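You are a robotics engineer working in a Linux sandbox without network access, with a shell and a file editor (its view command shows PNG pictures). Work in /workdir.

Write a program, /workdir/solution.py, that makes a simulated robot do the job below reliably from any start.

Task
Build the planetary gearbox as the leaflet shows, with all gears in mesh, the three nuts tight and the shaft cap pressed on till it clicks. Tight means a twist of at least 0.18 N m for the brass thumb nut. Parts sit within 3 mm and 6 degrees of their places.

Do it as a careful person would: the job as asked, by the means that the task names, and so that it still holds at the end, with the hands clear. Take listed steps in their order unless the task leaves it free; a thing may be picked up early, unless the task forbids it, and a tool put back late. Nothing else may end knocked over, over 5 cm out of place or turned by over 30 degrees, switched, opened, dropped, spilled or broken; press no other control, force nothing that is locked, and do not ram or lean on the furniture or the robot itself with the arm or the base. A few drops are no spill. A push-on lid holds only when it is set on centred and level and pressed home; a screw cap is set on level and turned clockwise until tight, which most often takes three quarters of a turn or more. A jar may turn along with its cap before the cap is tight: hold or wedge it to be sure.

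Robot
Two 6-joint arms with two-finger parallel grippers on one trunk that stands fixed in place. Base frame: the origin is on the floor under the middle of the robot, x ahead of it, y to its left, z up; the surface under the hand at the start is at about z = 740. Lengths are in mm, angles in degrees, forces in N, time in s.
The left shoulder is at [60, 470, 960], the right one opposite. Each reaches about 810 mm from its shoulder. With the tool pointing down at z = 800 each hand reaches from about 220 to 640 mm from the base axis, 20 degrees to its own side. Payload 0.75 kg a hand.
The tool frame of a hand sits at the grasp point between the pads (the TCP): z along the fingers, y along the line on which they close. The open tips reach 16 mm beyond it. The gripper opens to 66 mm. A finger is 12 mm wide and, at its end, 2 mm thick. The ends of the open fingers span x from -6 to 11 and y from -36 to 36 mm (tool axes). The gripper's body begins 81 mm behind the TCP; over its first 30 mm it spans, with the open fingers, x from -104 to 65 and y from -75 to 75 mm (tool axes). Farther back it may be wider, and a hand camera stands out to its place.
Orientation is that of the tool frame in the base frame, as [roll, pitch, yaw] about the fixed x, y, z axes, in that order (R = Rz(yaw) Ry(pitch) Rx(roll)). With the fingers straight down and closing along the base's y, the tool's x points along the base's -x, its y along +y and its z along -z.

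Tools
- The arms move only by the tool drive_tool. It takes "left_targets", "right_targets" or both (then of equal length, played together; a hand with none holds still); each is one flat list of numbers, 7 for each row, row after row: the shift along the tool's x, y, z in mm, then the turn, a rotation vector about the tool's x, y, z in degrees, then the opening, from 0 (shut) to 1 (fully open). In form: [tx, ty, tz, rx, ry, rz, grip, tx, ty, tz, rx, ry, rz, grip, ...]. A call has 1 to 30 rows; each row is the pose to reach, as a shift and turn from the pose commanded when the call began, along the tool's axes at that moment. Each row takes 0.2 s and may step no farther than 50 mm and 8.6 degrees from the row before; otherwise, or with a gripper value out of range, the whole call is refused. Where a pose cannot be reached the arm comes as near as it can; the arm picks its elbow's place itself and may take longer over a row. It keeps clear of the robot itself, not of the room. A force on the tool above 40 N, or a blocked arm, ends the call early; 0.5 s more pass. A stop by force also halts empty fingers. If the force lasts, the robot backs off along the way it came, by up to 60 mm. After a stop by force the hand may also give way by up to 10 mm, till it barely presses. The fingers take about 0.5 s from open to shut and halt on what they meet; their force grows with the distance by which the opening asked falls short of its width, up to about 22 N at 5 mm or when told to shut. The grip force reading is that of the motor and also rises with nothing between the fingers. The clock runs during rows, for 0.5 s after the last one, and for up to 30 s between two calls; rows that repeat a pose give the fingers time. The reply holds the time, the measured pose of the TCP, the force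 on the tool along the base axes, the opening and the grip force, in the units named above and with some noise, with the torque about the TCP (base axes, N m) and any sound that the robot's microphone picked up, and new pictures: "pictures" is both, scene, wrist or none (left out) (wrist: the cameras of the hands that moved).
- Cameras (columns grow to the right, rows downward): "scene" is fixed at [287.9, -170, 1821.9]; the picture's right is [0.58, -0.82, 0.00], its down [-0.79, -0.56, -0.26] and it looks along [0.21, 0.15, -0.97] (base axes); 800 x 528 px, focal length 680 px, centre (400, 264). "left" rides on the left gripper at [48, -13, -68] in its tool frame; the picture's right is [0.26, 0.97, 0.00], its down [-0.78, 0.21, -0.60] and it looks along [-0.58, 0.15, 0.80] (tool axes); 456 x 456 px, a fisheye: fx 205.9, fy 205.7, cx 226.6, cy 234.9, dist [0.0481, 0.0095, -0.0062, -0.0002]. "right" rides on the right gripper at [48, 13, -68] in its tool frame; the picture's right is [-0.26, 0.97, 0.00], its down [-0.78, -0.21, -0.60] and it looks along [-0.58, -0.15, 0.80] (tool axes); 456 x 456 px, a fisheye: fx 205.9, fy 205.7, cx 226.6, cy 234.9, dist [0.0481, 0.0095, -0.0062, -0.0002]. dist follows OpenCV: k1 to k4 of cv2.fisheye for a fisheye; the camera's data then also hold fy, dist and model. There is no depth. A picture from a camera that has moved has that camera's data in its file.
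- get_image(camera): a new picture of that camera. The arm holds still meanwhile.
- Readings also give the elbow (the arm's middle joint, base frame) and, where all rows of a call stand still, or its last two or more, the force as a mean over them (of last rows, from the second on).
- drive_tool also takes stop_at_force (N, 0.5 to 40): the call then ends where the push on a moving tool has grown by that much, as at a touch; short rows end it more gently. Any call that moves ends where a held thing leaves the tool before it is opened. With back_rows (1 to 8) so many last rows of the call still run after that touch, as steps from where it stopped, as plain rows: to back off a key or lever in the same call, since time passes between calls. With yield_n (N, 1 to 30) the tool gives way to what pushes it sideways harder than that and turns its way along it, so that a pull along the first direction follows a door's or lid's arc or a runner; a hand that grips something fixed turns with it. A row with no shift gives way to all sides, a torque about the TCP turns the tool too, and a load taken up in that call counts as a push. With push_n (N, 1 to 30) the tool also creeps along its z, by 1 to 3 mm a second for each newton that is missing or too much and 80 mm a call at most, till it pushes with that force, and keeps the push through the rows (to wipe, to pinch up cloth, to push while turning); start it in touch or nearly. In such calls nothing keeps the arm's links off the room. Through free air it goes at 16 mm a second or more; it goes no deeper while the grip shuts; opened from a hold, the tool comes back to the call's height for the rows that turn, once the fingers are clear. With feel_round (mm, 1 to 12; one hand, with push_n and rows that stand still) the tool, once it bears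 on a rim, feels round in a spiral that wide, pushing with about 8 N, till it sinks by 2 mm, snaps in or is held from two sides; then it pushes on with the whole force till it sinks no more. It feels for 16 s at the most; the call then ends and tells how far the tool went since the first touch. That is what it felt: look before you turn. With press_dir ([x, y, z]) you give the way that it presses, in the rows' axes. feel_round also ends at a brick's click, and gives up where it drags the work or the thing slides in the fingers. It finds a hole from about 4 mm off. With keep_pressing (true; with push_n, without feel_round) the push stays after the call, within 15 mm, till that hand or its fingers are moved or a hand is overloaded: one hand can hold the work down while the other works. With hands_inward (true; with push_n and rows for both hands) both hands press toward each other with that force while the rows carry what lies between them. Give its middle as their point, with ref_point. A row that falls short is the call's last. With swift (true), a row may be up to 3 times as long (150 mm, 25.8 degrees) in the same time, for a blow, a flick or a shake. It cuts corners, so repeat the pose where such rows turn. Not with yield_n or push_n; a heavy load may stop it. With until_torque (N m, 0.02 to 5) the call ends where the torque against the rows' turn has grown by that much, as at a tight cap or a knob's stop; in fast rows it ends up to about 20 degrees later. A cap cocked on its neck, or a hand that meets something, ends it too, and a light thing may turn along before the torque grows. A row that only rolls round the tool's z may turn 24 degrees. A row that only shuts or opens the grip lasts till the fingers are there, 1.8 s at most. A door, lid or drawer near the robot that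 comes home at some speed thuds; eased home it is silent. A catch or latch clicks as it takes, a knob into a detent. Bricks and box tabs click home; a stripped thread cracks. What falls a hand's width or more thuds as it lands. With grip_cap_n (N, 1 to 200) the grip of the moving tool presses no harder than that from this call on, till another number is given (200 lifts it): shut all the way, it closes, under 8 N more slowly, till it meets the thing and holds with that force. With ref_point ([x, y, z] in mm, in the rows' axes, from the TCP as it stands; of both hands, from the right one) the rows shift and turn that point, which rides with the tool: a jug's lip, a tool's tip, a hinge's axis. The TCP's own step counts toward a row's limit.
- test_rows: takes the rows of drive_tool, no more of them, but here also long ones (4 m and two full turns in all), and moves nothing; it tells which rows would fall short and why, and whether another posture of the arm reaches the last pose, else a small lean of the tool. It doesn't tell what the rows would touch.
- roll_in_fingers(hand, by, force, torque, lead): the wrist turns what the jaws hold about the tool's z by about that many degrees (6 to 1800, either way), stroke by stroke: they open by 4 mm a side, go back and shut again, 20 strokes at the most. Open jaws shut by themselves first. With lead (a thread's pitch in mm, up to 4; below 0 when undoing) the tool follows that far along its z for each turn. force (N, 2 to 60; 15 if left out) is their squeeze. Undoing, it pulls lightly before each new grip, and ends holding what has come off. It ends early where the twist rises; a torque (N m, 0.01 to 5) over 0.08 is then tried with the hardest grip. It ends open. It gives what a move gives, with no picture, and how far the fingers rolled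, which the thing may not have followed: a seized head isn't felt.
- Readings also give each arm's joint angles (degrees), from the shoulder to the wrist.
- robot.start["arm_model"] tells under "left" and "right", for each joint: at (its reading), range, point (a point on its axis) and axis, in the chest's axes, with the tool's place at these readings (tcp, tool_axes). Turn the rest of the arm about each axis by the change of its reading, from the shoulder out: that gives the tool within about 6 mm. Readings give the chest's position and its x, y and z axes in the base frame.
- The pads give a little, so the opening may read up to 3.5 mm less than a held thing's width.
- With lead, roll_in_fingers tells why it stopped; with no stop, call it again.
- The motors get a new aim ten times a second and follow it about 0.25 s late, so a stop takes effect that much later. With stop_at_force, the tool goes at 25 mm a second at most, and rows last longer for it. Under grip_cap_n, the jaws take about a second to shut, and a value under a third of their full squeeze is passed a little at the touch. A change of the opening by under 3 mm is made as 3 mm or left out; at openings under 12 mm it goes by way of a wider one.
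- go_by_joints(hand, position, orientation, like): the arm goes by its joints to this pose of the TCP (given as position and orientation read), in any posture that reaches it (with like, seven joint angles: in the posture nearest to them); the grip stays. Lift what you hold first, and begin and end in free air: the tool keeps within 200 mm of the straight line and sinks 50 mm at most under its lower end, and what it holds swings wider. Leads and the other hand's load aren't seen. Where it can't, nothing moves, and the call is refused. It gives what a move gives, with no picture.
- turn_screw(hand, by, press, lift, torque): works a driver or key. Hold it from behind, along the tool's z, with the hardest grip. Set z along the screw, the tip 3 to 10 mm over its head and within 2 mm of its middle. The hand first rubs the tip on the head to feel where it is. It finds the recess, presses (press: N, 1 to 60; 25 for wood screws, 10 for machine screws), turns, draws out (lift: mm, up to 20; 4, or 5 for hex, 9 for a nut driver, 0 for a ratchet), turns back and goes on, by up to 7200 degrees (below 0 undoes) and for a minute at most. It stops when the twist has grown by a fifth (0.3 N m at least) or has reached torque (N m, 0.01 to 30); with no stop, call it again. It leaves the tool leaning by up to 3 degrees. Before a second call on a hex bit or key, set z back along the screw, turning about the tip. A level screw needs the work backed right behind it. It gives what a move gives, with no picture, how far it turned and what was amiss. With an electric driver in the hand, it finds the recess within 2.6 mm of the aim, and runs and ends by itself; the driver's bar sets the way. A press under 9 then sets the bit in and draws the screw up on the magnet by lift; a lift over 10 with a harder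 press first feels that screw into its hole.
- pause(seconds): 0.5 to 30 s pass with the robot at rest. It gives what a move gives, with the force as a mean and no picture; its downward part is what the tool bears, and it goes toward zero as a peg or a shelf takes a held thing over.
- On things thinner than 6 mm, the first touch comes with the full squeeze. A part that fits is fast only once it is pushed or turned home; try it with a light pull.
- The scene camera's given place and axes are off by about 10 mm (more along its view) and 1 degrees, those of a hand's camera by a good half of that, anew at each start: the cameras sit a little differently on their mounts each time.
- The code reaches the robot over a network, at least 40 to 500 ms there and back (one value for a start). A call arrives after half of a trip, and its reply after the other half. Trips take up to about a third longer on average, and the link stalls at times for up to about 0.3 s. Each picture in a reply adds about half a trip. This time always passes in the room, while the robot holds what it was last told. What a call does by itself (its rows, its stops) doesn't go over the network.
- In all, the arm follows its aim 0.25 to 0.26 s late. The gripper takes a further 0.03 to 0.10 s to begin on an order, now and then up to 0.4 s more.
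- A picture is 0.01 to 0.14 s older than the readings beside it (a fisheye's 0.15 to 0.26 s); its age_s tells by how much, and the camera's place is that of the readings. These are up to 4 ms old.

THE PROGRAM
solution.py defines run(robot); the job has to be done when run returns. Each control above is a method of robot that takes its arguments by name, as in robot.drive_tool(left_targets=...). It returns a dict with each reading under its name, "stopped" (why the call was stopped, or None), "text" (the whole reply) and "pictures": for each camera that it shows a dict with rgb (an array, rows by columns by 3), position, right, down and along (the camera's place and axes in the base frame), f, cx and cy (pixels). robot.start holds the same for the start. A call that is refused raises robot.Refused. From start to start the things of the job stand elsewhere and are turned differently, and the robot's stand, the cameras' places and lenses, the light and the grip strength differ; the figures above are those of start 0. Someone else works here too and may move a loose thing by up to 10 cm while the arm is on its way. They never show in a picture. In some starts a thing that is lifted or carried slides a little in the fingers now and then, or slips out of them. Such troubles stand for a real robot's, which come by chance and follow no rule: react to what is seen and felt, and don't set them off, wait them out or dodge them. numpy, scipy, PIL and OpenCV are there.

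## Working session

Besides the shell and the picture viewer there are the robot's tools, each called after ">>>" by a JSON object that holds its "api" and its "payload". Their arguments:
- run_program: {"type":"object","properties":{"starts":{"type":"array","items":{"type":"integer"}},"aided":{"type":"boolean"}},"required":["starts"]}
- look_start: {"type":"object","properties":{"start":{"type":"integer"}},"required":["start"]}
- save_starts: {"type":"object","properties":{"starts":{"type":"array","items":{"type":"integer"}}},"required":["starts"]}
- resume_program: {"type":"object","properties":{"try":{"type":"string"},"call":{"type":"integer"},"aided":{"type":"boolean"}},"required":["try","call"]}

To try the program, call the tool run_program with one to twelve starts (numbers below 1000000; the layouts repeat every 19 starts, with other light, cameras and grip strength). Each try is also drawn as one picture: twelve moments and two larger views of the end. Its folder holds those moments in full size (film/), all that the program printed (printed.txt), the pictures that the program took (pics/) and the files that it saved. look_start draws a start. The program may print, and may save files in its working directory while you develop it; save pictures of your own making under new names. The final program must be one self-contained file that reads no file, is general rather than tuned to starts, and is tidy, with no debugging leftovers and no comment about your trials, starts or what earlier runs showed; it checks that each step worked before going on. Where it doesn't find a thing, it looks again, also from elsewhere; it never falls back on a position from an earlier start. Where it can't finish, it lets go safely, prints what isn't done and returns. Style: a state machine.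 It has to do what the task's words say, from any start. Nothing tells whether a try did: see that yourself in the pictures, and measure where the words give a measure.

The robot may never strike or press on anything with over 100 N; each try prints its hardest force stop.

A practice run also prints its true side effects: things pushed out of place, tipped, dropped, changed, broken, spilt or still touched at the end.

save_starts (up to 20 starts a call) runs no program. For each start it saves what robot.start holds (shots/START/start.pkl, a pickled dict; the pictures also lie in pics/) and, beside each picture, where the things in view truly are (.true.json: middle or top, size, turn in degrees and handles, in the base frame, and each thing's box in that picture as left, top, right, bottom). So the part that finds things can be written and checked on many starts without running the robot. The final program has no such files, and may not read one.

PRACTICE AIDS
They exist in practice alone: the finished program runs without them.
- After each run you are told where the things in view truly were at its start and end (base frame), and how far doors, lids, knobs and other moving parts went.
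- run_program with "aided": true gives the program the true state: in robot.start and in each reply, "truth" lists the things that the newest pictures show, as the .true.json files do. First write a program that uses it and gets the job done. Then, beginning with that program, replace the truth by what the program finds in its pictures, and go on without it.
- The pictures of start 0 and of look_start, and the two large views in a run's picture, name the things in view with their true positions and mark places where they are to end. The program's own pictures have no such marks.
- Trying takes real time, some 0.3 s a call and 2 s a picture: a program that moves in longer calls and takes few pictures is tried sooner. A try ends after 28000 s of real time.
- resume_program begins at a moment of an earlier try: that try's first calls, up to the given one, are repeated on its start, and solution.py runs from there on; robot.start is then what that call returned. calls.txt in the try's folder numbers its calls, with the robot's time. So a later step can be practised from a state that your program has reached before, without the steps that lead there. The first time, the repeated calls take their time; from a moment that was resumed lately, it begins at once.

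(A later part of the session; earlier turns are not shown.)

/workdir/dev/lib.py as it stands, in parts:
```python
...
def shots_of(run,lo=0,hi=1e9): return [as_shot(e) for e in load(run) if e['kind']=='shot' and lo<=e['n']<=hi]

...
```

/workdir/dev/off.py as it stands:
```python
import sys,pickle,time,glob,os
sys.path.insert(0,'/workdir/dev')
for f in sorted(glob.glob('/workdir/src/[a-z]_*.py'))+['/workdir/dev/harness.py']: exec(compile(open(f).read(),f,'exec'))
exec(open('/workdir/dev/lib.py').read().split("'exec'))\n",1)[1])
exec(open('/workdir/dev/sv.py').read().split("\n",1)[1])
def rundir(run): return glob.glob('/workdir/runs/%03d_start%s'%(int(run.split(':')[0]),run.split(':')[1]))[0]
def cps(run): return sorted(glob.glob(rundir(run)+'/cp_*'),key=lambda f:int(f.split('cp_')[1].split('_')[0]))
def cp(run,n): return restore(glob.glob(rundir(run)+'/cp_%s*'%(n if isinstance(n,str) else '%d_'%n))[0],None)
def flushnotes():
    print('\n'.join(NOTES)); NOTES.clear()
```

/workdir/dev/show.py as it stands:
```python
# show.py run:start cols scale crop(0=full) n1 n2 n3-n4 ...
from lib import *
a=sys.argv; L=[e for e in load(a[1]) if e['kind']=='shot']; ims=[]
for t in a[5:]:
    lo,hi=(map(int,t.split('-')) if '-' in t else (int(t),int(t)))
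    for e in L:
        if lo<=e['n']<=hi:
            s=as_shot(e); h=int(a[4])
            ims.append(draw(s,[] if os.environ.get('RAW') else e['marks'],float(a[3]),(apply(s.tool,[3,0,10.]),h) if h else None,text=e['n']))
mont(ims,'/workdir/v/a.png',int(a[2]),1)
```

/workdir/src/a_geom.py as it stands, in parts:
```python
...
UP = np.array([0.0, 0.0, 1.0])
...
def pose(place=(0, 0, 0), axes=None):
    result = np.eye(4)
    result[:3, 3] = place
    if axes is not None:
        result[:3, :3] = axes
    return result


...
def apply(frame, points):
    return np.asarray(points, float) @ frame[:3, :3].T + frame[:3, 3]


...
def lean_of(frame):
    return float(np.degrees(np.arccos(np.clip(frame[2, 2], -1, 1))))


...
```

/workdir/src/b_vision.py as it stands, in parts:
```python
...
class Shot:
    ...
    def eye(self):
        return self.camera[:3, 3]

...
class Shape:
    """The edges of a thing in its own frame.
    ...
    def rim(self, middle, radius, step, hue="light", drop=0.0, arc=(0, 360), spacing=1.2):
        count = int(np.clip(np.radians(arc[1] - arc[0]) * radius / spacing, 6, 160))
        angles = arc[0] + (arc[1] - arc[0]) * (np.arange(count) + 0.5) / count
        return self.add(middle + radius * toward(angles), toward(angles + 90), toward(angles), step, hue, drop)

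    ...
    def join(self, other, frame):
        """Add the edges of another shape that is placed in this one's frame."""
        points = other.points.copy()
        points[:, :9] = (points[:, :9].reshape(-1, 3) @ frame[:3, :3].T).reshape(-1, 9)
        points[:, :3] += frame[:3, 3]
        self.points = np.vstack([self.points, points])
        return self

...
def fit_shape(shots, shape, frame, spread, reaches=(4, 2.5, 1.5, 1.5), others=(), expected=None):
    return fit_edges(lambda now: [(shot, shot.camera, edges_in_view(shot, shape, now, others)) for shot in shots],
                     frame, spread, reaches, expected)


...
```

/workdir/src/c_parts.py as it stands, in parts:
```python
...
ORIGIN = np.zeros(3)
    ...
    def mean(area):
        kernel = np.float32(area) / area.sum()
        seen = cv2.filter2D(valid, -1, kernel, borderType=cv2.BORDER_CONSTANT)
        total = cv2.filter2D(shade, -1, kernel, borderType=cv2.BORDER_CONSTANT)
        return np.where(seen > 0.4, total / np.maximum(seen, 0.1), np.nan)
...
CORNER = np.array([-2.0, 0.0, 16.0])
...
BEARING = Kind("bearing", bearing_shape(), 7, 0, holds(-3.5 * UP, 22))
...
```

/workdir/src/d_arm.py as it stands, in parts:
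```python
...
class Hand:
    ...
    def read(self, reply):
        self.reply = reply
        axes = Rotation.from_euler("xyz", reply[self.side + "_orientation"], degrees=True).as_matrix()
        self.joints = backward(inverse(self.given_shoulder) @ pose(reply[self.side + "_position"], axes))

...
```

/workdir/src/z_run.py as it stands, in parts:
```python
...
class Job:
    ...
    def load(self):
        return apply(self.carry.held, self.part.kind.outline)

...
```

View /workdir/v/a.png

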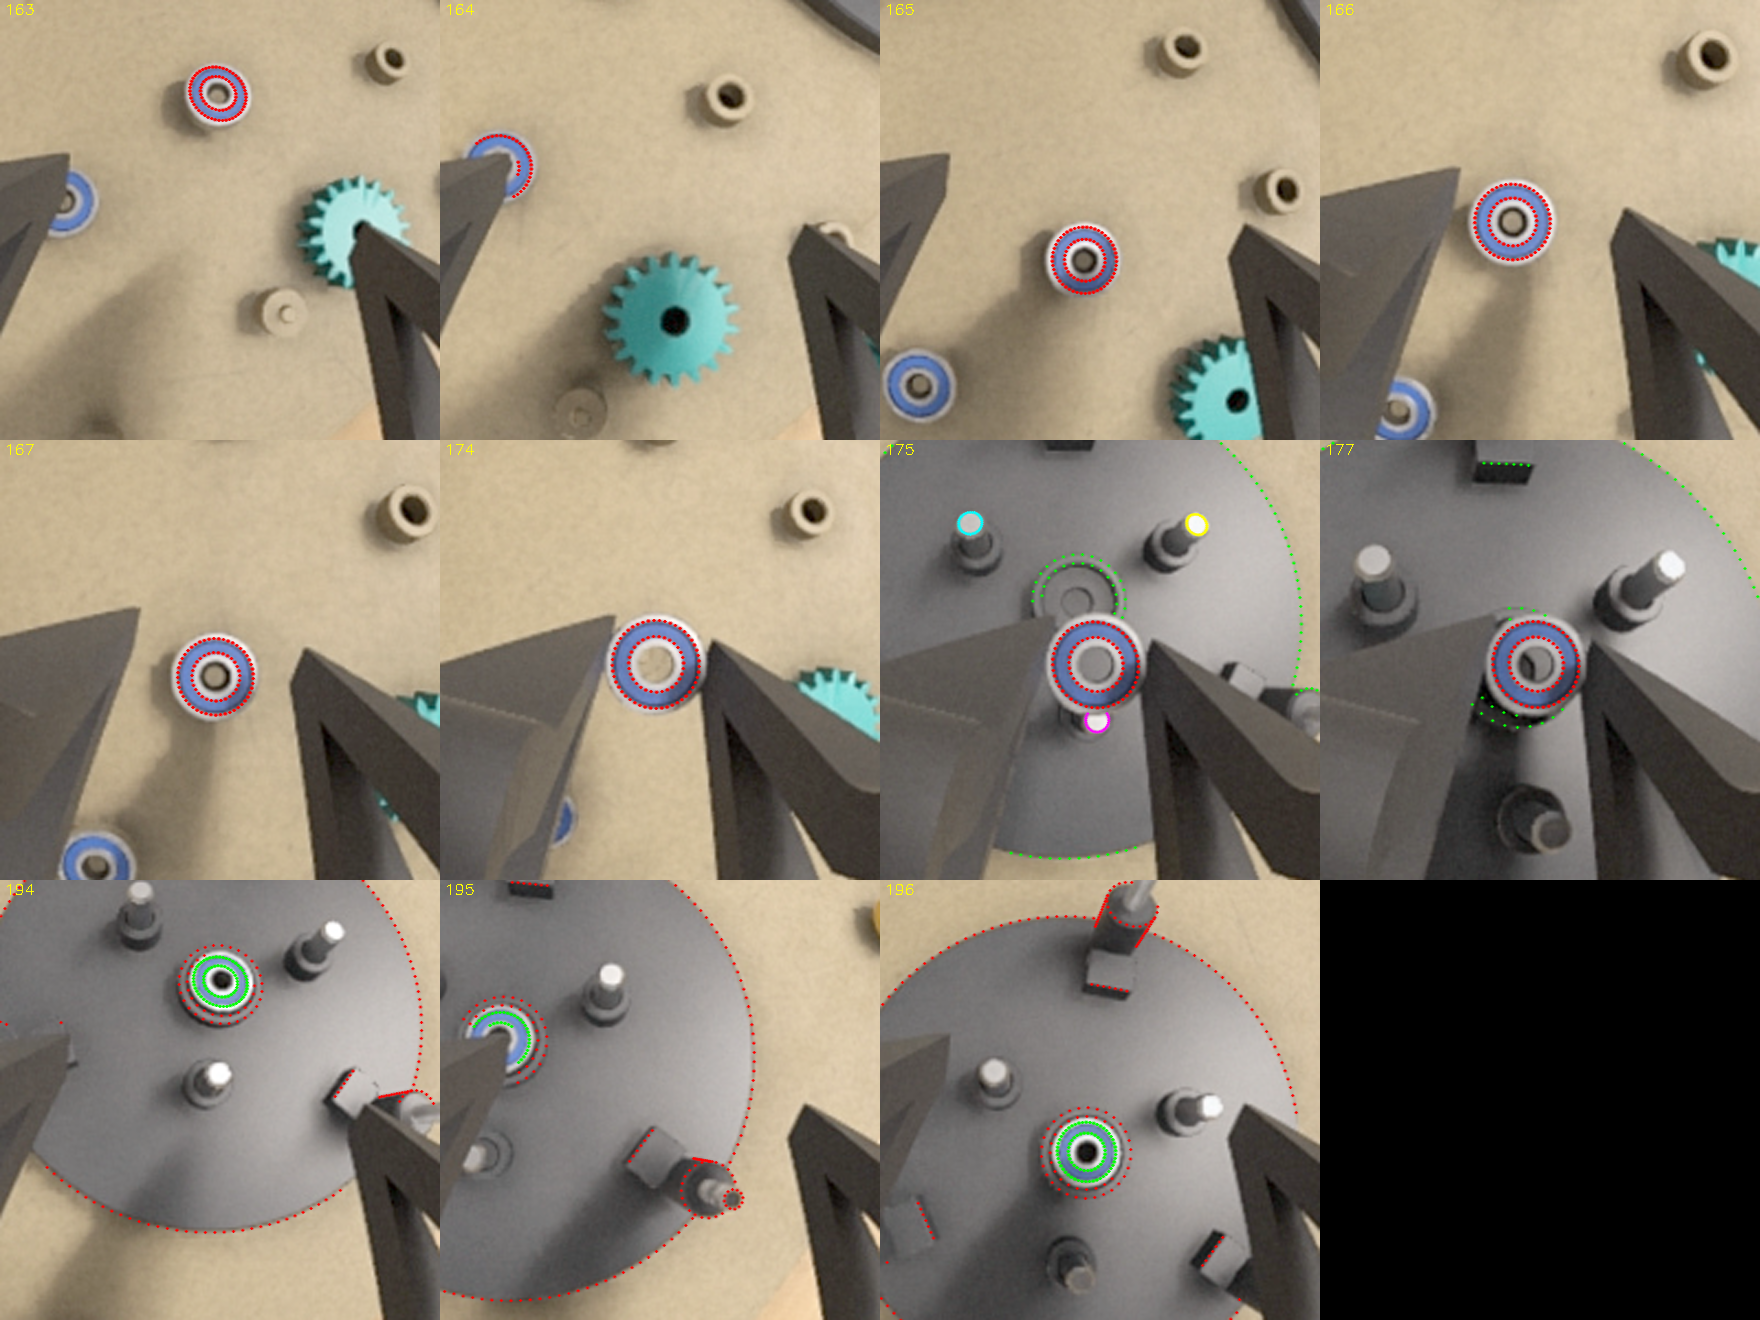

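```bash
cd /workdir/dev && python3 - <<'EOF'
from off import *
for r in sorted(glob.glob('/workdir/runs/0[1-4]*_start0')):
    try: L=pickle.load(open(r+'/log.pkl','rb'))
    except Exception: continue
    T=[e.get('truth') or (e.get('r') or {}).get('truth') for e in L]; T=[t for t in T if t]
    if not T: continue
    t=T[-1]; t=t['things'] if isinstance(t,dict) else t
    print(r[-10:],[(x['name'].split()[-1] if 'gear' not in x['name'] else x['name'].split()[0],*np.round(x['centre'],1).tolist()) for x in t if abs(x['centre'][0]-525)<85 and abs(x['centre'][1]-10)<85][:16])
EOF
grep -n "def see_held" -A22 ../old/x1.py ../dev/x1.py | head -60
```

```text
010_start0 []
011_start0 [('dowel', 507.0, -19.0, 775.0), ('dowel', 509.0, 44.0, 775.0), ('dowel', 562.0, 11.0, 775.0)]
012_start0 [('dowel', 505.0, -18.0, 775.0), ('dowel', 507.0, 45.0, 775.0), ('dowel', 560.0, 12.0, 775.0), ('bearing', 525.0, 14.0, 770.0), ('bearing', 505.0, -17.0, 775.0), ('bearing', 526.0, 56.0, 763.0), ('bearing', 560.0, 12.0, 775.0)]
013_start0 []
014_start0 []
015_start0 [('dowel', 481.0, -44.0, 764.0), ('dowel', 507.0, 41.0, 775.0), ('dowel', 561.0, 10.0, 775.0), ('bearing', 510.0, -21.0, 775.0), ('bearing', 506.0, 42.0, 790.0), ('bearing', 555.0, 35.0, 763.0)]
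021_start0 [('dowel', 504.0, -18.0, 775.0), ('dowel', 503.0, 44.0, 775.0), ('dowel', 558.0, 13.0, 775.0), ('bearing', 504.0, -18.0, 775.0), ('bearing', 503.0, 44.0, 775.0), ('bearing', 558.0, 13.0, 775.0)]
022_start0 [('dowel', 504.0, -18.0, 775.0), ('dowel', 503.0, 44.0, 775.0), ('dowel', 558.0, 13.0, 775.0), ('bearing', 521.0, 13.0, 767.0), ('bearing', 504.0, -18.0, 775.0), ('bearing', 503.0, 44.0, 775.0), ('bearing', 558.0, 13.0, 775.0), ('sun', 521.0, 13.0, 792.0)]
023_start0 [('dowel', 504.0, -18.0, 775.0), ('dowel', 503.0, 44.0, 775.0), ('dowel', 558.0, 13.0, 775.0), ('bearing', 521.0, 13.0, 767.0), ('bearing', 504.0, -18.0, 775.0), ('bearing', 503.0, 44.0, 775.0), ('bearing', 558.0, 13.0, 775.0), ('sun', 521.0, 13.0, 792.0)]
024_start0 [('dowel', 504.0, -18.0, 775.0), ('dowel', 503.0, 44.0, 775.0), ('planet', 504.0, 45.0, 778.0), ('dowel', 559.0, 14.0, 778.0), ('planet', 559.0, 14.0, 779.0), ('bearing', 504.0, -18.0, 775.0), ('bearing', 504.0, 44.0, 775.0), ('bearing', 558.0, 14.0, 776.0), ('sun', 525.0, 9.0, 794.0)]
025_start0 [('dowel', 504.0, -18.0, 775.0), ('planet', 504.0, -18.0, 778.0), ('dowel', 502.0, 45.0, 775.0), ('planet', 502.0, 45.0, 778.0), ('dowel', 557.0, 14.0, 775.0), ('planet', 558.0, 15.0, 778.0), ('bearing', 504.0, -18.0, 775.0), ('bearing', 502.0, 45.0, 775.0), ('bearing', 558.0, 14.0, 775.0), ('sun', 521.0, 14.0, 792.0)]
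026_start0 [('dowel', 504.0, -18.0, 775.0), ('planet', 504.0, -17.0, 778.0), ('dowel', 503.0, 44.0, 775.0), ('planet', 503.0, 44.0, 778.0), ('dowel', 557.0, 14.0, 775.0), ('planet', 557.0, 14.0, 778.0), ('bearing', 504.0, -18.0, 775.0), ('bearing', 503.0, 44.0, 775.0), ('bearing', 557.0, 14.0, 775.0), ('sun', 521.0, 13.0, 792.0), ('ring', 520.0, 15.0, 778.0)]
027_start0 [('dowel', 503.0, -19.0, 775.0), ('planet', 503.0, -19.0, 778.0), ('dowel', 500.0, 43.0, 775.0), ('planet', 500.0, 43.0, 778.0), ('dowel', 555.0, 14.0, 775.0), ('planet', 555.0, 15.0, 778.0), ('sun', 520.0, 13.0, 792.0), ('ring', 519.0, 14.0, 778.0), ('cover', 502.0, 11.0, 797.0), ('nut', 563.0, -49.0, 818.0), ('gearbox', 519.0, 13.0, 779.0), ('gearbox', 545.0, 10.0, 752.0)]
028_start0 [('dowel', 504.0, -19.0, 775.0), ('planet', 504.0, -19.0, 778.0), ('dowel', 500.0, 43.0, 775.0), ('planet', 501.0, 43.0, 778.0), ('dowel', 556.0, 15.0, 775.0), ('planet', 556.0, 15.0, 778.0), ('sun', 520.0, 13.0, 792.0), ('ring', 519.0, 14.0, 778.0), ('cover', 502.0, 11.0, 797.0), ('nut', 561.0, -50.0, 815.0), ('gearbox', 520.0, 13.0, 779.0), ('gearbox', 545.0, 10.0, 752.0)]
029_start0 [('dowel', 498.0, -41.0, 775.0), ('planet', 498.0, -41.0, 778.0), ('dowel', 501.0, 21.0, 775.0), ('planet', 501.0, 21.0, 778.0), ('dowel', 553.0, -12.0, 775.0), ('planet', 554.0, -12.0, 778.0), ('sun', 518.0, -11.0, 792.0), ('ring', 517.0, -9.0, 778.0), ('cover', 499.0, -10.0, 797.0), ('gearbox', 518.0, -11.0, 779.0), ('gearbox', 545.0, 10.0, 752.0)]
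030_start0 [('dowel', 504.0, -20.0, 775.0), ('planet', 505.0, -20.0, 778.0), ('dowel', 501.0, 42.0, 775.0), ('planet', 501.0, 42.0, 778.0), ('dowel', 557.0, 14.0, 775.0), ('planet', 557.0, 14.0, 778.0), ('sun', 521.0, 12.0, 792.0), ('ring', 521.0, 12.0, 778.0), ('cover', 502.0, 12.0, 797.0), ('gearbox', 521.0, 12.0, 779.0), ('gearbox', 545.0, 10.0, 752.0)]
031_start0 [('dowel', 505.0, -19.0, 775.0), ('planet', 505.0, -19.0, 778.0), ('dowel', 501.0, 43.0, 775.0), ('planet', 502.0, 43.0, 778.0), ('dowel', 557.0, 16.0, 775.0), ('planet', 557.0, 16.0, 778.0), ('sun', 522.0, 13.0, 792.0), ('ring', 520.0, 15.0, 778.0), ('cover', 503.0, 12.0, 797.0), ('nut', 563.0, -49.0, 815.0), ('gearbox', 521.0, 13.0, 779.0), ('gearbox', 545.0, 10.0, 752.0)]
032_start0 [('dowel', 502.0, -20.0, 775.0), ('planet', 501.0, -19.0, 778.0), ('dowel', 500.0, 43.0, 775.0), ('planet', 500.0, 42.0, 778.0), ('dowel', 555.0, 13.0, 775.0), ('planet', 554.0, 13.0, 778.0), ('sun', 519.0, 12.0, 792.0), ('ring', 517.0, 13.0, 778.0), ('cover', 500.0, 11.0, 797.0), ('nut', 558.0, -51.0, 809.0), ('gearbox', 519.0, 12.0, 779.0), ('gearbox', 545.0, 10.0, 752.0)]
033_start0 [('dowel', 502.0, -20.0, 775.0), ('planet', 502.0, -19.0, 778.0), ('dowel', 500.0, 42.0, 775.0), ('planet', 500.0, 42.0, 778.0), ('dowel', 555.0, 13.0, 775.0), ('planet', 555.0, 13.0, 778.0), ('sun', 519.0, 11.0, 792.0), ('ring', 518.0, 13.0, 778.0), ('cover', 501.0, 11.0, 797.0), ('nut', 559.0, -52.0, 809.0), ('gearbox', 520.0, 12.0, 779.0), ('gearbox', 545.0, 11.0, 752.0)]
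036_start0 [('dowel', 505.0, -34.0, 775.0), ('planet', 505.0, -33.0, 778.0), ('dowel', 505.0, 29.0, 775.0), ('planet', 505.0, 29.0, 778.0), ('dowel', 558.0, -2.0, 775.0), ('planet', 559.0, -2.0, 778.0), ('sun', 523.0, -3.0, 792.0), ('ring', 522.0, -1.0, 778.0), ('cover', 504.0, -3.0, 797.0), ('nut', 560.0, -67.0, 809.0), ('gearbox', 522.0, -2.0, 779.0), ('gearbox', 545.0, 11.0, 752.0)]
039_start0 [('dowel', 506.0, -33.0, 775.0), ('planet', 506.0, -33.0, 778.0), ('dowel', 505.0, 29.0, 775.0), ('planet', 505.0, 29.0, 778.0), ('dowel', 559.0, -1.0, 775.0), ('planet', 559.0, -1.0, 778.0), ('sun', 524.0, -2.0, 792.0), ('ring', 524.0, -1.0, 778.0), ('cover', 505.0, -3.0, 797.0), ('nut', 562.0, -66.0, 809.0), ('gearbox', 523.0, -2.0, 779.0), ('gearbox', 545.0, 10.0, 752.0)]
040_start0 [('dowel', 504.0, -19.0, 775.0), ('planet', 504.0, -19.0, 778.0), ('dowel', 501.0, 43.0, 775.0), ('planet', 501.0, 43.0, 778.0), ('dowel', 556.0, 15.0, 775.0), ('planet', 556.0, 15.0, 778.0), ('sun', 520.0, 12.0, 792.0), ('ring', 519.0, 14.0, 778.0), ('cover', 502.0, 12.0, 797.0), ('nut', 562.0, -50.0, 809.0), ('gearbox', 521.0, 13.0, 779.0), ('gearbox', 545.0, 10.0, 752.0)]
041_start0 [('dowel', 505.0, -20.0, 775.0), ('planet', 504.0, -20.0, 778.0), ('dowel', 502.0, 43.0, 775.0), ('planet', 502.0, 43.0, 778.0), ('dowel', 557.0, 14.0, 775.0), ('planet', 557.0, 14.0, 778.0), ('sun', 521.0, 12.0, 792.0), ('ring', 522.0, 13.0, 778.0), ('cover', 502.0, 11.0, 797.0), ('crank', 503.0, 22.0, 820.0), ('nut', 562.0, -50.0, 809.0), ('gearbox', 521.0, 13.0, 779.0), ('gearbox', 545.0, 10.0, 752.0)]
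042_start0 [('planet', 504.0, -20.0, 778.0), ('planet', 502.0, 43.0, 778.0), ('planet', 557.0, 14.0, 778.0), ('sun', 521.0, 12.0, 792.0), ('ring', 522.0, 13.0, 778.0), ('cover', 502.0, 11.0, 797.0), ('crank', 503.0, 22.0, 820.0), ('nut', 562.0, -50.0, 809.0)]
043_start0 [('dowel', 505.0, -20.0, 775.0), ('planet', 504.0, -20.0, 778.0), ('dowel', 502.0, 43.0, 775.0), ('planet', 502.0, 43.0, 778.0), ('dowel', 557.0, 14.0, 775.0), ('planet', 557.0, 14.0, 778.0), ('sun', 521.0, 12.0, 792.0), ('ring', 521.0, 13.0, 778.0), ('cover', 502.0, 11.0, 797.0), ('crank', 504.0, 22.0, 819.0), ('nut', 562.0, -50.0, 809.0), ('cap', 521.0, 13.0, 822.0), ('gearbox', 521.0, 13.0, 779.0), ('gearbox', 545.0, 10.0, 752.0)]
../old/x1.py:113:    def see_held(self, shot, part, carry):
../old/x1.py-114-        tilt = 0.01 if part.kind is DOWEL else 4
../old/x1.py-115-        f = self.refit([shot], part, (tilt, tilt, 4, 2, 2, .1 if part.kind is DOWEL else 1), frame=shot.tool @ carry.held, tag='held')
../old/x1.py-116-        if f.share > .4:
../old/x1.py-117-            carry.held = inverse(shot.tool) @ f.frame
../old/x1.py-118-            part.frame = f.frame
../old/x1.py-119-        note('   in hand', twist_between(np.eye(4), carry.tool @ carry.held))
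../old/x1.py-120-
../old/x1.py-121-    def lower(self, part, carry, goal, rim, free, aim=(0, 0, 0), waits=5, roll=2.5, patience=5):
../old/x1.py-122-        hand, kind = carry.hand, part.kind
../old/x1.py-123-        foot = apply(carry.held, -kind.depth * UP)
../old/x1.py-124-        target = apply(goal, -kind.depth * UP) + aim
../old/x1.py-125-        owed, stalls, log, lowest = 0, 0, [], 99
../old/x1.py-126-        for count in range(60):
../old/x1.py-127-            miss = target - apply(hand.tool, foot)
../old/x1.py-128-            rise, off = -miss[2], length(miss[:2])
../old/x1.py-129-            if rise < lowest - 1:
../old/x1.py-130-                lowest, stalls = rise, 0
../old/x1.py-131-            near = rise < rim + 1.2
../old/x1.py-132-            log.append('%.1f(%.1f %.1f)' % (rise, *miss[:2]))
../old/x1.py-133-            if rise <= free or owed > 14 or stalls >= patience or hand.reply['stopped']:
../old/x1.py-134-                break
../old/x1.py-135-            if rise > rim + 2.8:
--
../dev/x1.py:113:    def see_held(self, shot, part, carry):
../dev/x1.py-114-        tilt = 0.01 if part.kind is DOWEL else 4
../dev/x1.py-115-        f = self.refit([shot], part, (tilt, tilt, 4, 2, 2, .1 if part.kind is DOWEL else 1), frame=shot.tool @ carry.held, tag='held')
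../dev/x1.py-116-        if f.share > .4:
../dev/x1.py-117-            carry.held = inverse(shot.tool) @ f.frame
../dev/x1.py-118-            part.frame = f.frame
../dev/x1.py-119-        note('   in hand', twist_between(np.eye(4), carry.tool @ carry.held))
../dev/x1.py-120-
../dev/x1.py-121-    def lower(self, part, carry, goal, rim, free, aim=(0, 0, 0), waits=5, roll=2.5, patience=5):
../dev/x1.py-122-        hand, kind = carry.hand, part.kind
../dev/x1.py-123-        foot = apply(carry.held, -kind.depth * UP)
../dev/x1.py-124-        target = apply(goal, -kind.depth * UP) + aim
../dev/x1.py-125-        owed, stalls, log, lowest = 0, 0, [], 99
../dev/x1.py-126-        for count in range(60):
../dev/x1.py-127-            miss = target - apply(hand.tool, foot)
../dev/x1.py-128-            rise, off = -miss[2], length(miss[:2])
../dev/x1.py-129-            if rise < lowest - 1:
../dev/x1.py-130-                lowest, stalls = rise, 0
../dev/x1.py-131-            near = rise < rim + 1.2
../dev/x1.py-132-            log.append('%.1f(%.1f %.1f)' % (rise, *miss[:2]))
../dev/x1.py-133-            if rise <= free or owed > 14 or stalls >= patience or hand.reply['stopped']:
../dev/x1.py-134-                break
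../dev/x1.py-135-            if rise > rim + 2.8:
```

```bash
cd /workdir && sed -n 150,254p old/x1.py; cat old/x3.py old/x4.py | cut -c1-220
```

```text
            owed = max(0, owed + down - sunk)
            if not near and rise - sunk < rim + 1.2:
                owed = min(owed, 1)
        part.frame = hand.tool @ carry.held
        note('lowered to %.1f' % rise, 'steps', count, 'owed %.1f' % owed, ' '.join(log), twist_between(part.frame, goal)[:3])
        return rise

    def bring(self, part, carry, target, rim):
        """target() gives the seat's frame; hover over it"""
        hand = carry.hand
        def goal():
            seat = target()
            return min(turned_goals(seat, part.kind.period), key=lambda g: length(turn_of(g[:3, :3].T @ carry.goal[:3, :3])))
        tool = goal() @ inverse(carry.held)
        top = placed_bulk(BASE_SHAPE, self.base)[:, 2].max() if not self.seated(SUN) else 66
        up = max(rim + 22, top + 8 - (goal()[2, 3] - part.kind.depth))
        shot = hand.travel(shifted(tool, up * UP - min(28, part.kind.radius + 12) * unit(tool[:3, 2] * (1, 1, 0))), top + 8, look=True)
        self.see_held(shot, part, carry)
        self.anchor(shot, (10, 7, 4, 2.5, 1.5, 1.5))
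        self.see_seated([shot])
        hand.move(*(raised(goal() @ inverse(carry.held), h) for h in (up, (up + rim + 18) / 2, rim + 18)), pace=12)
        shot = hand.move(raised(goal() @ inverse(carry.held), rim + 7), pace=10, look=True)
        self.see_held(shot, part, carry)
        self.anchor(shot)
        return goal()

    def see_seated(self, shots):
        for p in self.parts:
            if p.seat is not None and p.kind in (DOWEL, SUN, PLANET) and not self.seated(COVER):
                f = max((fit_shape(shots, p.kind.shape, spun(p.frame, a), (.01, .01, 4, 1.5, 1.5, .01), (4, 2.5, 1.5, 1.5), self.solids(p) + placed_solids(BASE_SHAPE, self.base))
                         for a in ((0, -6, 6, 10) if p.kind.period else (0,))), key=lambda f: f.count)
                note('seated', p.kind.name, p.seat, twist_between(p.frame, f.frame), f.share, f.count)
                if f.share > .4 and f.count > 15:
                    p.frame = f.frame
                for s in shots:
                    s.marks.append((p.kind.shape, p.frame))

    def let_go(self, part, carry):
        hand = carry.hand
        hand.grip(carry.hold.width + LEAVING_ROOM, look=True)
        hand.move(raised(hand.tool, 10), raised(hand.tool, 25), pace=10)
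        hand.opening = 66
        shots = []
        for shift in (20 * UP, 5 * UP - 55 * unit(hand.tool[:3, 2] * (1, 1, 0))):
            shot = hand.move(shifted(hand.tool, shift), look=True)
            old = self.base
            self.anchor(shot)
            for s in shots:
                s.locate(self.base @ inverse(old) @ s.camera, s.mount)
            shots.append(shot)
        return shots


def truth_parts(job, start):
    import json, glob
    kinds = {'dowel': DOWEL, 'bearing': BEARING, 'sun': SUN, 'planet': PLANET, 'ring': RING, 'cover': COVER, 'nut': NUT, 'crank': CRANK}
    for t in json.load(open('/workdir/dev/parts%d.json' % start)):
        job.parts.append(Part(globals()[t[0]], pose(np.array(t[1]) - O, turn(t[3] if len(t) > 3 else (0, 0, 0)) @ about_z(t[2]))))
    job.holders = np.array([(*p.place[:2], min(p.place[2] - p.kind.depth + 8, 10), 8) for p in job.parts if p.kind in (DOWEL, BEARING, SUN)])


def nearest(job, kind):
    return min((p for p in job.parts if p.kind is kind and p.seat is None), key=lambda p: length(p.place))


def do(job, kind, seat, target, rim, free, part=None):
    part = part or nearest(job, kind)
    note('=====', kind.name, seat)
    carry = job.fetch(part, turned_goals(raised(target(), free), kind.period))
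    job.holders = job.holders[np.linalg.norm(job.holders[:, :2] - part.place[:2], axis=1) > -1]
    goal = job.bring(part, carry, target, rim)
    job.carry = carry
    checkpoint(f'{kind.name[:4]}{seat}_hover', job)
    finish(job, part, carry, seat, goal, rim, free)


def finish(job, part, carry, seat, goal, rim, free):
    kind = part.kind
    for attempt in range(4):
        rise = job.lower(part, carry, goal, rim, free)
        shot = carry.hand.shot()
        job.see_held(shot, part, carry)
        job.anchor(shot)
        true_of(carry.hand, kind.name, goal[:3, 3])
        if rise < free + 1.5:
            break
        hop(job, carry, goal, rim)
    part.seat, part.frame = seat, goal
    shots = job.let_go(part, carry)
    part.frame = job.refit(shots, part, (.01, .01, 4, 1, 1, 2) if kind is DOWEL else (2, 2, 4, 1, 1, 2), tag='result').frame
    true_of(carry.hand, kind.name, goal[:3, 3])
    checkpoint(f'{kind.name[:4]}{seat}', job)


def over(job, kind, seat, z):
    p = [p for p in job.seated(kind) if p.seat == seat][0]
    top = apply(inverse(job.base), p.place)
    return job.base @ pose((top[0], top[1], z))


def hop(job, carry, goal, rim):
    hand = carry.hand
    hand.move(raised(hand.tool, 6), pace=8)
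    hand.move(raised(goal @ inverse(carry.held), rim + 18), pace=10)
    return hand.move(raised(goal @ inverse(carry.held), rim + 7), pace=10, look=True)
def planet_goal(job, k):
    sun = job.seated(SUN)[0]
    seat = over(job, DOWEL, k, 27.0)
    phi = heading(seat[:3, 3] - sun.place)
    return pose(seat[:3, 3], about_z(2 * phi - yaw_of(sun.frame) + 190))


def ring_goal(job):
    middle = job.base[:3, 3]
    phases = []
    for p in job.seated(PLANET):
        phi = heading(p.place - middle)
        phases.append(phi + (wrap(yaw_of(p.frame) - phi, 20) + 10) / 3)
    mean = np.angle(np.exp(1j * np.radians(54 * np.array(phases))).sum(), deg=True) / 54

    return pose(apply(job.base, 26 * UP), about_z(mean))


def seat_it(job, kind, seat, target, rim, free, planned=None, n=1, **k):
    part = nearest(job, kind)
    note('=====', kind.name, seat)
    carry = job.fetch(part, turned_goals(raised(target(), planned or free), kind.period))
    job.carry = carry
    checkpoint(f'{kind.name[:4]}{seat}_held', job)
    for attempt in range(n + 3):
        goal = job.bring(part, carry, target, rim)
        rise = job.lower(part, carry, goal, rim, free, **k)
        true_of(carry.hand, kind.name, goal[:3, 3])
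        if rise < free + 2 and attempt >= n - 1: break
        carry.hand.move(raised(carry.hand.tool, 8), pace=8)
    part.seat, part.frame = seat, goal
    shots = job.let_go(part, carry)
    job.see_seated(shots)
    part.frame = job.refit(shots, part, (.01, .01, 4, 1, 1, 2) if kind is DOWEL else (2, 2, 4, 1, 1, 2), tag='result').frame
    true_of(carry.hand, kind.name, goal[:3, 3])
    checkpoint(f'{kind.name[:4]}{seat}', job)
def nut_tool(middle, azimuth, lean, up=True):
    axes = tool_axes(azimuth, lean, up)
    corner = CORNER if up else np.array([8.0, 0, 16])
    return pose(middle - 6.5 * UP + toward(azimuth) - axes @ corner, axes)


def extra(hand):
    return [l for l in hand.reply['text'].split('\n') if not l.startswith(('left', 'right', 'chest', 't:'))]


def tell(hand, name, near):
    t = min(truths(name), key=lambda t: length(np.array(t['centre']) - O - near), default=None)
    return t and '%s z%s tilt %s yaw %s' % (t['centre'][:2], t['foot_top_z'], t['tilt'], t['yaw'])


STIFFNESS = np.array([1.4, 4.3, 2.8, 0.45, 1.7, 0.15])


def lead_for(hand, point, force):
    levers = np.degrees(jacobian(hand.joints + hand.offsets, point)[3:]) / 1000
    return levers.T @ (hand.shoulder[:3, :3].T @ force) / STIFFNESS


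def hold_down(job, hand, angle, force=12):
    spot = apply(job.base, 76 * toward(angle))
    axes = tool_axes(hand.bearing_to(spot) - hand.sign * 18, 28)
    tool = pose(spot - axes @ CORNER, axes)
    hand.opening = 3
    shot = hand.travel(raised(tool, 60), job.safe(), look=True)
    job.anchor(shot, (10, 7, 4, 2.5, 1.5, 1.5))
    spot = apply(job.base, 76 * toward(angle) + 2.5 * UP)
    tool = pose(spot - axes @ CORNER, axes)
    hand.move(raised(tool, 30), raised(tool, 10), pace=12)
    owed = 0
    for _ in range(12):
        miss = spot - apply(hand.tool, CORNER)
        if owed > 3: break
        down = max(1.6, -.5 * miss[2])
        hand.glide(np.r_[.6 * miss[:2] * (miss[2] < -1.5), -down], CORNER)
        sunk = (spot - apply(hand.tool, CORNER))[2] - miss[2]
        owed = max(0, owed + down - sunk) if miss[2] + sunk > -2.5 else 0
        note('  hold', miss, sunk, owed, hand.force[2])
    lead = lead_for(hand, CORNER, -force * UP)
    lead += np.sign(lead) * PLAY * (abs(lead) > .2)
    note('lead', lead, 'slack', hand.slack)
    hand.send([hand.joints + lead * k / 3 - hand.slack * (1 - k / 3) for k in (1, 2, 3)], hold=2)
    note('pressed', spot - apply(hand.tool, CORNER), hand.force)


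def sweep(hand, tools, first, last, **k):
    joints = hand.joints_for(np.array(tools))
    lead = np.tanh(np.diff(joints, axis=0) / .3) * PLAY * .7
    aims = list(joints[1:] + lead)
    start = inverse(forward(hand.joints - hand.slack))
    rows = []
    for aim, opening in [(hand.joints - hand.slack, first)] + [(a, last) for a in aims + aims[-1:] * k.pop('hold', 0)]:
        step = start @ forward(aim)
        rows += [*step[:3, 3], *turn_of(step), opening / FULL_GAP]
    hand.opening = last
    hand.read(hand.robot.drive_tool(**{hand.side + '_targets': [float(v) for v in rows]}, **k))
    hand.slack = np.zeros(6) if hand.reply['stopped'] else wrap(hand.joints - aims[-1])
```

```bash
cd /workdir/dev && python3 - <<'EOF'
from off import *
import json
out={}
for k in range(19):
    f=glob.glob(f'/workdir/shots/{k}/pics/*scene*.true.json')
    if not f: continue
    T=json.load(open(f[0])); T=T['things'] if isinstance(T,dict) else T
    for t in T:
        if t.get('tilt',0)>2: out.setdefault(t['name'],[]).append((k,round(t['tilt'])))
print(out)
def mk(new):
    seal = -0.9 * UP
    if not new: return BEARING.shape
    s=Shape()
    for hue,step in (("blue",1),("light",-1)):
        a=Shape().rim(ORIGIN,9.5,-step,hue,drop=new); a.points[:,6:9]*=-1
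        s.join(a,np.eye(4)).rim(ORIGIN,6.0,-step,hue,drop=new)
    return s
for run in ('47:19','47:5','47:6'):
    N=open(rundir(run)+'/notes.txt').read().split('\n'); k0=[i for i,l in enumerate(N) if 'choose 3' in l][0]
    M=[l for l in N[k0:] if 'measured' in l or 'result' in l][:5]
    S=shots_of(run,150,700)
    for l in M:
        n=int(l.split()[0]); ss=[s for s in S if s.n<=n][-3:]
        if ss[-1].n!=n: continue
        c=np.array(ss[-1].e['marks'][-1]).mean(0)+0.9*UP; o=[]
        for new in (0,0.5,0.9,1.3):
            f=fit_shape(ss,mk(new),pose(c),(5,5,5,5,5,5),(3,2,1.5,1.5,1.5)); g=fit_shape(ss,mk(new),pose(c),(.01,.01,5,5,5,5),(3,2,1.5,1.5,1.5))
            o.append('lean %4.1f z %.1f/%.1f n %d/%d'%(lean_of(f.frame),f.frame[2,3],g.frame[2,3],f.count,g.count))
        print(run,n,l.split()[1],' | '.join(o))
EOF
```

```text
{'planet gear': [(0, 17), (1, 12), (6, 16), (7, 15), (12, 17), (14, 18), (14, 20), (15, 17)], 'ring gear': [(0, 4), (1, 9), (2, 7), (3, 7), (4, 4), (5, 8), (6, 7), (8, 9), (9, 4), (10, 7), (11, 9), (12, 3), (13, 3), (14, 9), (15, 9), (16, 4), (17, 9), (18, 9)], 'brass thumb nut': [(15, 16), (17, 40)]}
47:19 165 measured lean  5.5 z 3.2/2.7 n 337/327 | lean  4.6 z 2.6/2.2 n 339/325 | lean  3.8 z 2.9/2.5 n 343/324 | lean  3.0 z 3.2/2.9 n 330/319
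47:19 196 result lean  7.1 z 12.4/11.8 n 329/295 | lean  6.8 z 11.7/11.3 n 325/304 | lean  6.1 z 11.9/11.5 n 323/303 | lean  5.1 z 12.1/11.8 n 322/304
47:19 231 measured lean  4.6 z 4.0/3.6 n 312/301 | lean  4.8 z 3.2/2.9 n 314/304 | lean  4.0 z 3.2/3.1 n 305/305 | lean  2.7 z 3.3/3.2 n 303/300
47:19 347 measured lean  5.8 z -10.6/-10.9 n 345/341 | lean  5.1 z -11.2/-11.4 n 344/342 | lean  4.4 z -10.9/-11.1 n 342/339 | lean  3.5 z -10.7/-10.7 n 343/343
47:19 469 measured lean  4.5 z -10.5/-10.7 n 373/352 | lean  4.5 z -11.0/-11.3 n 369/351 | lean  4.0 z -10.8/-11.0 n 368/350 | lean  3.7 z -10.5/-10.7 n 361/350
47:5 162 measured lean  6.3 z 2.8/2.8 n 340/310 | lean  5.4 z 2.3/2.3 n 341/323 | lean  5.0 z 2.5/2.6 n 339/333 | lean  4.6 z 2.7/2.9 n 341/338
47:5 261 result lean  4.5 z 17.9/18.3 n 209/202 | lean  4.1 z 17.3/17.7 n 213/207 | lean  3.9 z 17.4/17.8 n 218/211 | lean  3.7 z 17.5/18.0 n 220/217
47:5 309 result lean  8.8 z 13.1/11.9 n 306/262 | lean  8.3 z 12.5/11.4 n 327/283 | lean  7.5 z 12.8/11.8 n 337/296 | lean  6.5 z 13.1/12.2 n 336/300
47:5 347 measured lean  5.0 z 2.3/1.9 n 358/347 | lean  3.7 z 2.0/1.5 n 377/364 | lean  2.9 z 2.3/1.9 n 371/369 | lean  2.4 z 2.6/2.3 n 359/367
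47:5 489 measured lean  7.5 z -11.5/-11.6 n 329/315 | lean  6.6 z -12.0/-12.2 n 332/312 | lean  5.7 z -11.7/-12.0 n 326/312 | lean  4.8 z -11.5/-11.8 n 323/314
47:6 155 measured lean  6.5 z 3.5/2.9 n 325/275 | lean  5.5 z 2.8/2.4 n 328/304 | lean  4.7 z 3.0/2.8 n 330/301 | lean  3.5 z 3.3/3.2 n 318/291
47:6 219 result lean  5.2 z 11.7/11.2 n 435/402 | lean  4.4 z 11.1/10.6 n 432/403 | lean  3.6 z 11.2/10.8 n 427/414 | lean  2.6 z 11.3/11.0 n 414/405
47:6 253 measured lean  6.6 z 3.2/2.7 n 348/313 | lean  5.9 z 2.5/2.2 n 348/326 | lean  5.2 z 2.7/2.6 n 352/321 | lean  3.8 z 2.9/3.0 n 346/314
47:6 380 measured lean  5.0 z -9.1/-9.5 n 354/341 | lean  4.6 z -9.8/-9.9 n 360/353 | lean  4.3 z -9.6/-9.6 n 359/348 | lean  4.0 z -9.4/-9.2 n 350/345
47:6 516 measured lean  5.3 z -10.6/-10.9 n 365/353 | lean  4.0 z -11.2/-11.4 n 365/350 | lean  3.1 z -11.1/-11.2 n 356/347 | lean  2.1 z -10.9/-10.9 n 347/342
```

```bash
cd /workdir/dev && python3 - <<'EOF'
from off import *
L=load('47:19'); job=cp('47:19',203)
h=job.hands[1]
for e in L:
    if e['kind']=='call' and 197<=e['n']<=203:
        h.read(e['r']); print(e['n'],apply(h.tool,CORNER),e['r']['right_force'],e['r']['stopped'],len(e['k'].get('right_targets',[]))//7, h.gap)
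import re
for s in (19,5,6):
    print(s,[l[:5]+l.split('gripped')[1] for l in open(rundir('47:%d'%s)+'/notes.txt').read().split('\n') if 'gripped' in l])
    for l in open(rundir('47:%d'%s)+'/notes.txt').read().split('\n')[:130]:
        if any(k in l for k in ('lowered','result','measured','!!')) and int(l.split()[0])<160: print(l[:330])
EOF
RAW=1 python3 show.py 47:19 2 1.6 0 198-199
```

```text
197 [-130.09 -461.92  252.03] [-0.1, -0.2, 0.1] None 0 65.9
198 [-0.55 -1.61 16.47] [-6.0, -3.9, 2.1] None 22 35.9
199 [-2.26 -1.66 14.82] [7.7, 6.2, -3.1] None 3 35.9
200 [ 0.05  1.88 18.09] [4.0, 3.1, -2.2] None 1 35.9
201 [ 0.04  2.42 18.41] [1.1, 0.0, 0.0] None 1 35.9
202 [-0.66  2.12 17.43] [-2.6, -1.2, 1.1] None 1 43.0
203 [-1.55  2.29 51.96] [5.4, 4.6, -3.0] None 4 43.0
19 ['  53  0.27 6.7', '  91  -1.24 6.5', ' 125  -1.55 6.7', ' 172  0.19 20.9', ' 240  0.07 20.8', ' 352  0.56 20.6', ' 476  -1.26 20.6', ' 613  -2.22 20.8', ' 746  -0.9 20.6', ' 898  0.36 20.8', '1030  -0.67 20.8']
  47   measured [ 19.55 139.25  19.55] lean 0.0 yaw -0.0 0.95 91
  72   lowered to 1.6 owed 2.9: 11.1(0.4 -1.2) 10.9(0.2 -1.1) 9.9(-0.1 0.8) 9.6(-0.4 0.7) J 9.1(-0.4 -0.4) J 7.6(-0.4 -0.4) 6.2(-0.4 -0.3) J 5.5(-0.2 -0.5) 5.5(-0.2 -0.5) J 2.5(-0.5 -0.3) J 2.5(-0.4 -0.4) J 1.6(-0.1 -0.5)
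  78   result [ 0.21 -0.13 -1.25] lean 0.0 yaw -20.04 0.88 84
  81   measured [-38.49 138.7   19.41] lean 0.0 yaw -0.0 0.82 79
 108   lowered to 1.0 owed 1.7: 13.3(0.1 -0.6) 11.9(0.4 -0.8) 11.9(-0.4 -0.4) 11.5(-0.2 -0.3) 10.2(-0.4 -0.1) 8.5(-0.2 0.0) 6.5(-0.3 0.2) 3.7(-0.5 0.4) 2.4(-0.5 0.4) J 1.0(-0.4 0.2)
 114   result [ 0.49  0.35 -0.48] lean 0.0 yaw -0.3 1.0 64
 118   measured [-96.84 138.19  20.09] lean 0.0 yaw 0.0 0.88 84
 154   lowered to 1.5 owed 2.4: 13.6(0.9 0.8) 13.5(-0.2 0.8) 13.2(-0.2 0.1) 12.7(-0.1 0.7) 11.9(0.0 0.2) 11.1(0.4 0.1) 11.0(0.4 0.1) 10.7(-0.1 0.3) J 10.1(-0.7 -1.0) J 9.0(-0.8 -0.2) J 9.8(-0.6 -0.6) J 9.6(-0.3 0.4) J 9.1(-0.8 0.2) J 7.4(-0.6 -0.4) J 7.1(-0.4 -0.5) J 6.9(-0.5 -0.5) J 5.4(-0.2 -0.6) J 5.4(0.4 -1.1) J 5.0(0.4 -0.9
5 ['  54  -0.95 6.3', '  89  -1.25 6.7', ' 127  0.52 6.7', ' 170  0.11 20.8', ' 266  0.31 21.0', ' 319  -0.28 29.4', ' 355  -0.42 20.6', ' 498  -1.35 20.8', ' 650  0.72 20.6', ' 776  -0.11 20.6', ' 920  0.24 20.8', '1059  -1.15 20.8']
  46   measured [ 20.73 140.27  18.29] lean 0.0 yaw -0.0 1.0 72
  71   lowered to -0.0 owed 1.7: 12.5(0.6 0.0) 11.1(1.6 -0.5) 10.6(1.5 -0.6) 9.4(0.2 0.3) 7.8(0.2 0.6) 7.6(-0.1 0.5) J 2.2(0.6 -0.1) 2.2(0.5 0.1) 1.8(0.3 0.3) -0.0(0.2 0.2)
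  77   result [-0.    0.28 -1.18] lean 0.0 yaw 11.83 1.0 68
  80   measured [-37.62 140.34  19.09] lean 0.0 yaw -0.0 0.97 71
 112   lowered to 1.5 owed 4.0: 13.6(-0.2 0.5) 13.5(-0.6 -0.9) 12.5(0.8 -0.6) 12.2(0.8 -0.4) 12.0(0.6 -0.9) 10.1(0.5 -0.3) 10.4(-0.2 0.7) 8.3(-0.6 0.6) 6.7(-1.0 0.4) 4.8(-0.8 0.2) J 4.3(-0.8 -0.1) 3.3(-0.6 -0.1) J 3.2(-0.5 -0.1) J 2.1(-0.4 -0.1) J 2.2(-0.0 -0.3) J 1.5(0.4 -0.3)
 118   result [ 0.35  0.14 -1.85] lean 0.0 yaw -20.56 0.85 82
 121   measured [-96.3  139.72  20.51] lean 0.0 yaw -0.0 0.94 90
 153   lowered to 2.5 owed 3.7: 11.8(1.2 -1.6) 11.5(0.2 -1.0) 11.1(-0.9 1.2) 10.9(-1.4 1.1) J 10.0(-1.0 -0.4) J 10.1(-1.0 -0.5) J 9.0(-1.1 -0.4) J 8.1(-1.0 -0.3) 7.9(-0.9 -0.3) J 6.9(-0.6 -0.5) J 6.6(-0.5 -0.8) J 6.6(-0.4 -0.7) J 5.9(-0.0 -0.8) J 5.8(0.2 -0.9) J 5.0(0.3 -0.7) J 4.0(-0.1 -0.4) J 2.6(0.2 -0.9) J 2.8(0.3 -0.9) J 2.
 159   result [-0.13  0.1  -1.48] lean 0.0 yaw -19.42 0.8 77
6 ['  53  -1.68 6.3', '  85  -3.6 6.7', ' 130  0.64 6.7', ' 161  -1.87 20.4', ' 258  0.78 20.7', ' 387  -1.04 20.7', ' 523  -1.55 20.7', ' 550  0.38 20.7', ' 691  -0.4 20.7', ' 843  -1.69 20.7', ' 969  0.24 20.4']
  45   measured [-94.75 139.81  20.4 ] lean 0.0 yaw -0.0 0.88 84
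  65   lowered to 1.1 owed 0.8: 10.1(0.8 0.2) 8.6(0.3 0.5) 5.4(-0.2 0.4) 2.6(0.1 0.3) 1.1(-0.0 0.3)
  71   result [ 0.22  0.33 -0.51] lean 0.0 yaw -20.56 0.72 69
  76   measured [ 20.9  140.38  19.88] lean 0.0 yaw 0.0 1.0 64
 114   lowered to 2.4 owed 4.9: 17.4(-1.5 1.6) 16.7(-2.1 0.3) 14.8(-1.1 0.4) 13.1(1.4 0.7) 11.5(0.7 -1.1) 11.0(0.3 0.2) 10.1(-0.2 0.8) 9.9(-0.3 0.8) J 8.8(-0.2 -0.3) J 8.8(-0.1 -0.6) J 7.6(-0.0 -0.6) 7.6(-0.2 -0.3) J 7.0(-0.1 -0.4) J 5.6(-0.3 -0.4) J 5.2(-0.0 -0.3) J 4.7(0.3 -0.3) J 4.5(-0.2 -0.3) J 4.0(0.0 -0.6) J 3.3(-0.1 -0.1
 120   result [ 0.2   0.33 -0.62] lean 0.0 yaw -1.17 1.0 64
 124   measured [-37.85 139.65  19.03] lean 0.0 yaw -0.0 0.92 88
 144   lowered to 1.0 owed 0.0: 10.0(-0.3 -0.3) 9.7(-0.3 -0.1) J 7.8(0.1 0.2) 7.8(0.1 0.0) J 5.4(0.3 -0.2) 4.3(0.4 -0.0) J 1.0(0.2 -0.2)
 150   result [ 0.18 -0.28 -1.53] lean 0.0 yaw -56.01 0.96 92
 155   measured [-15.37 210.2    3.52] lean 7.31 yaw -0.05 0.89 326
```

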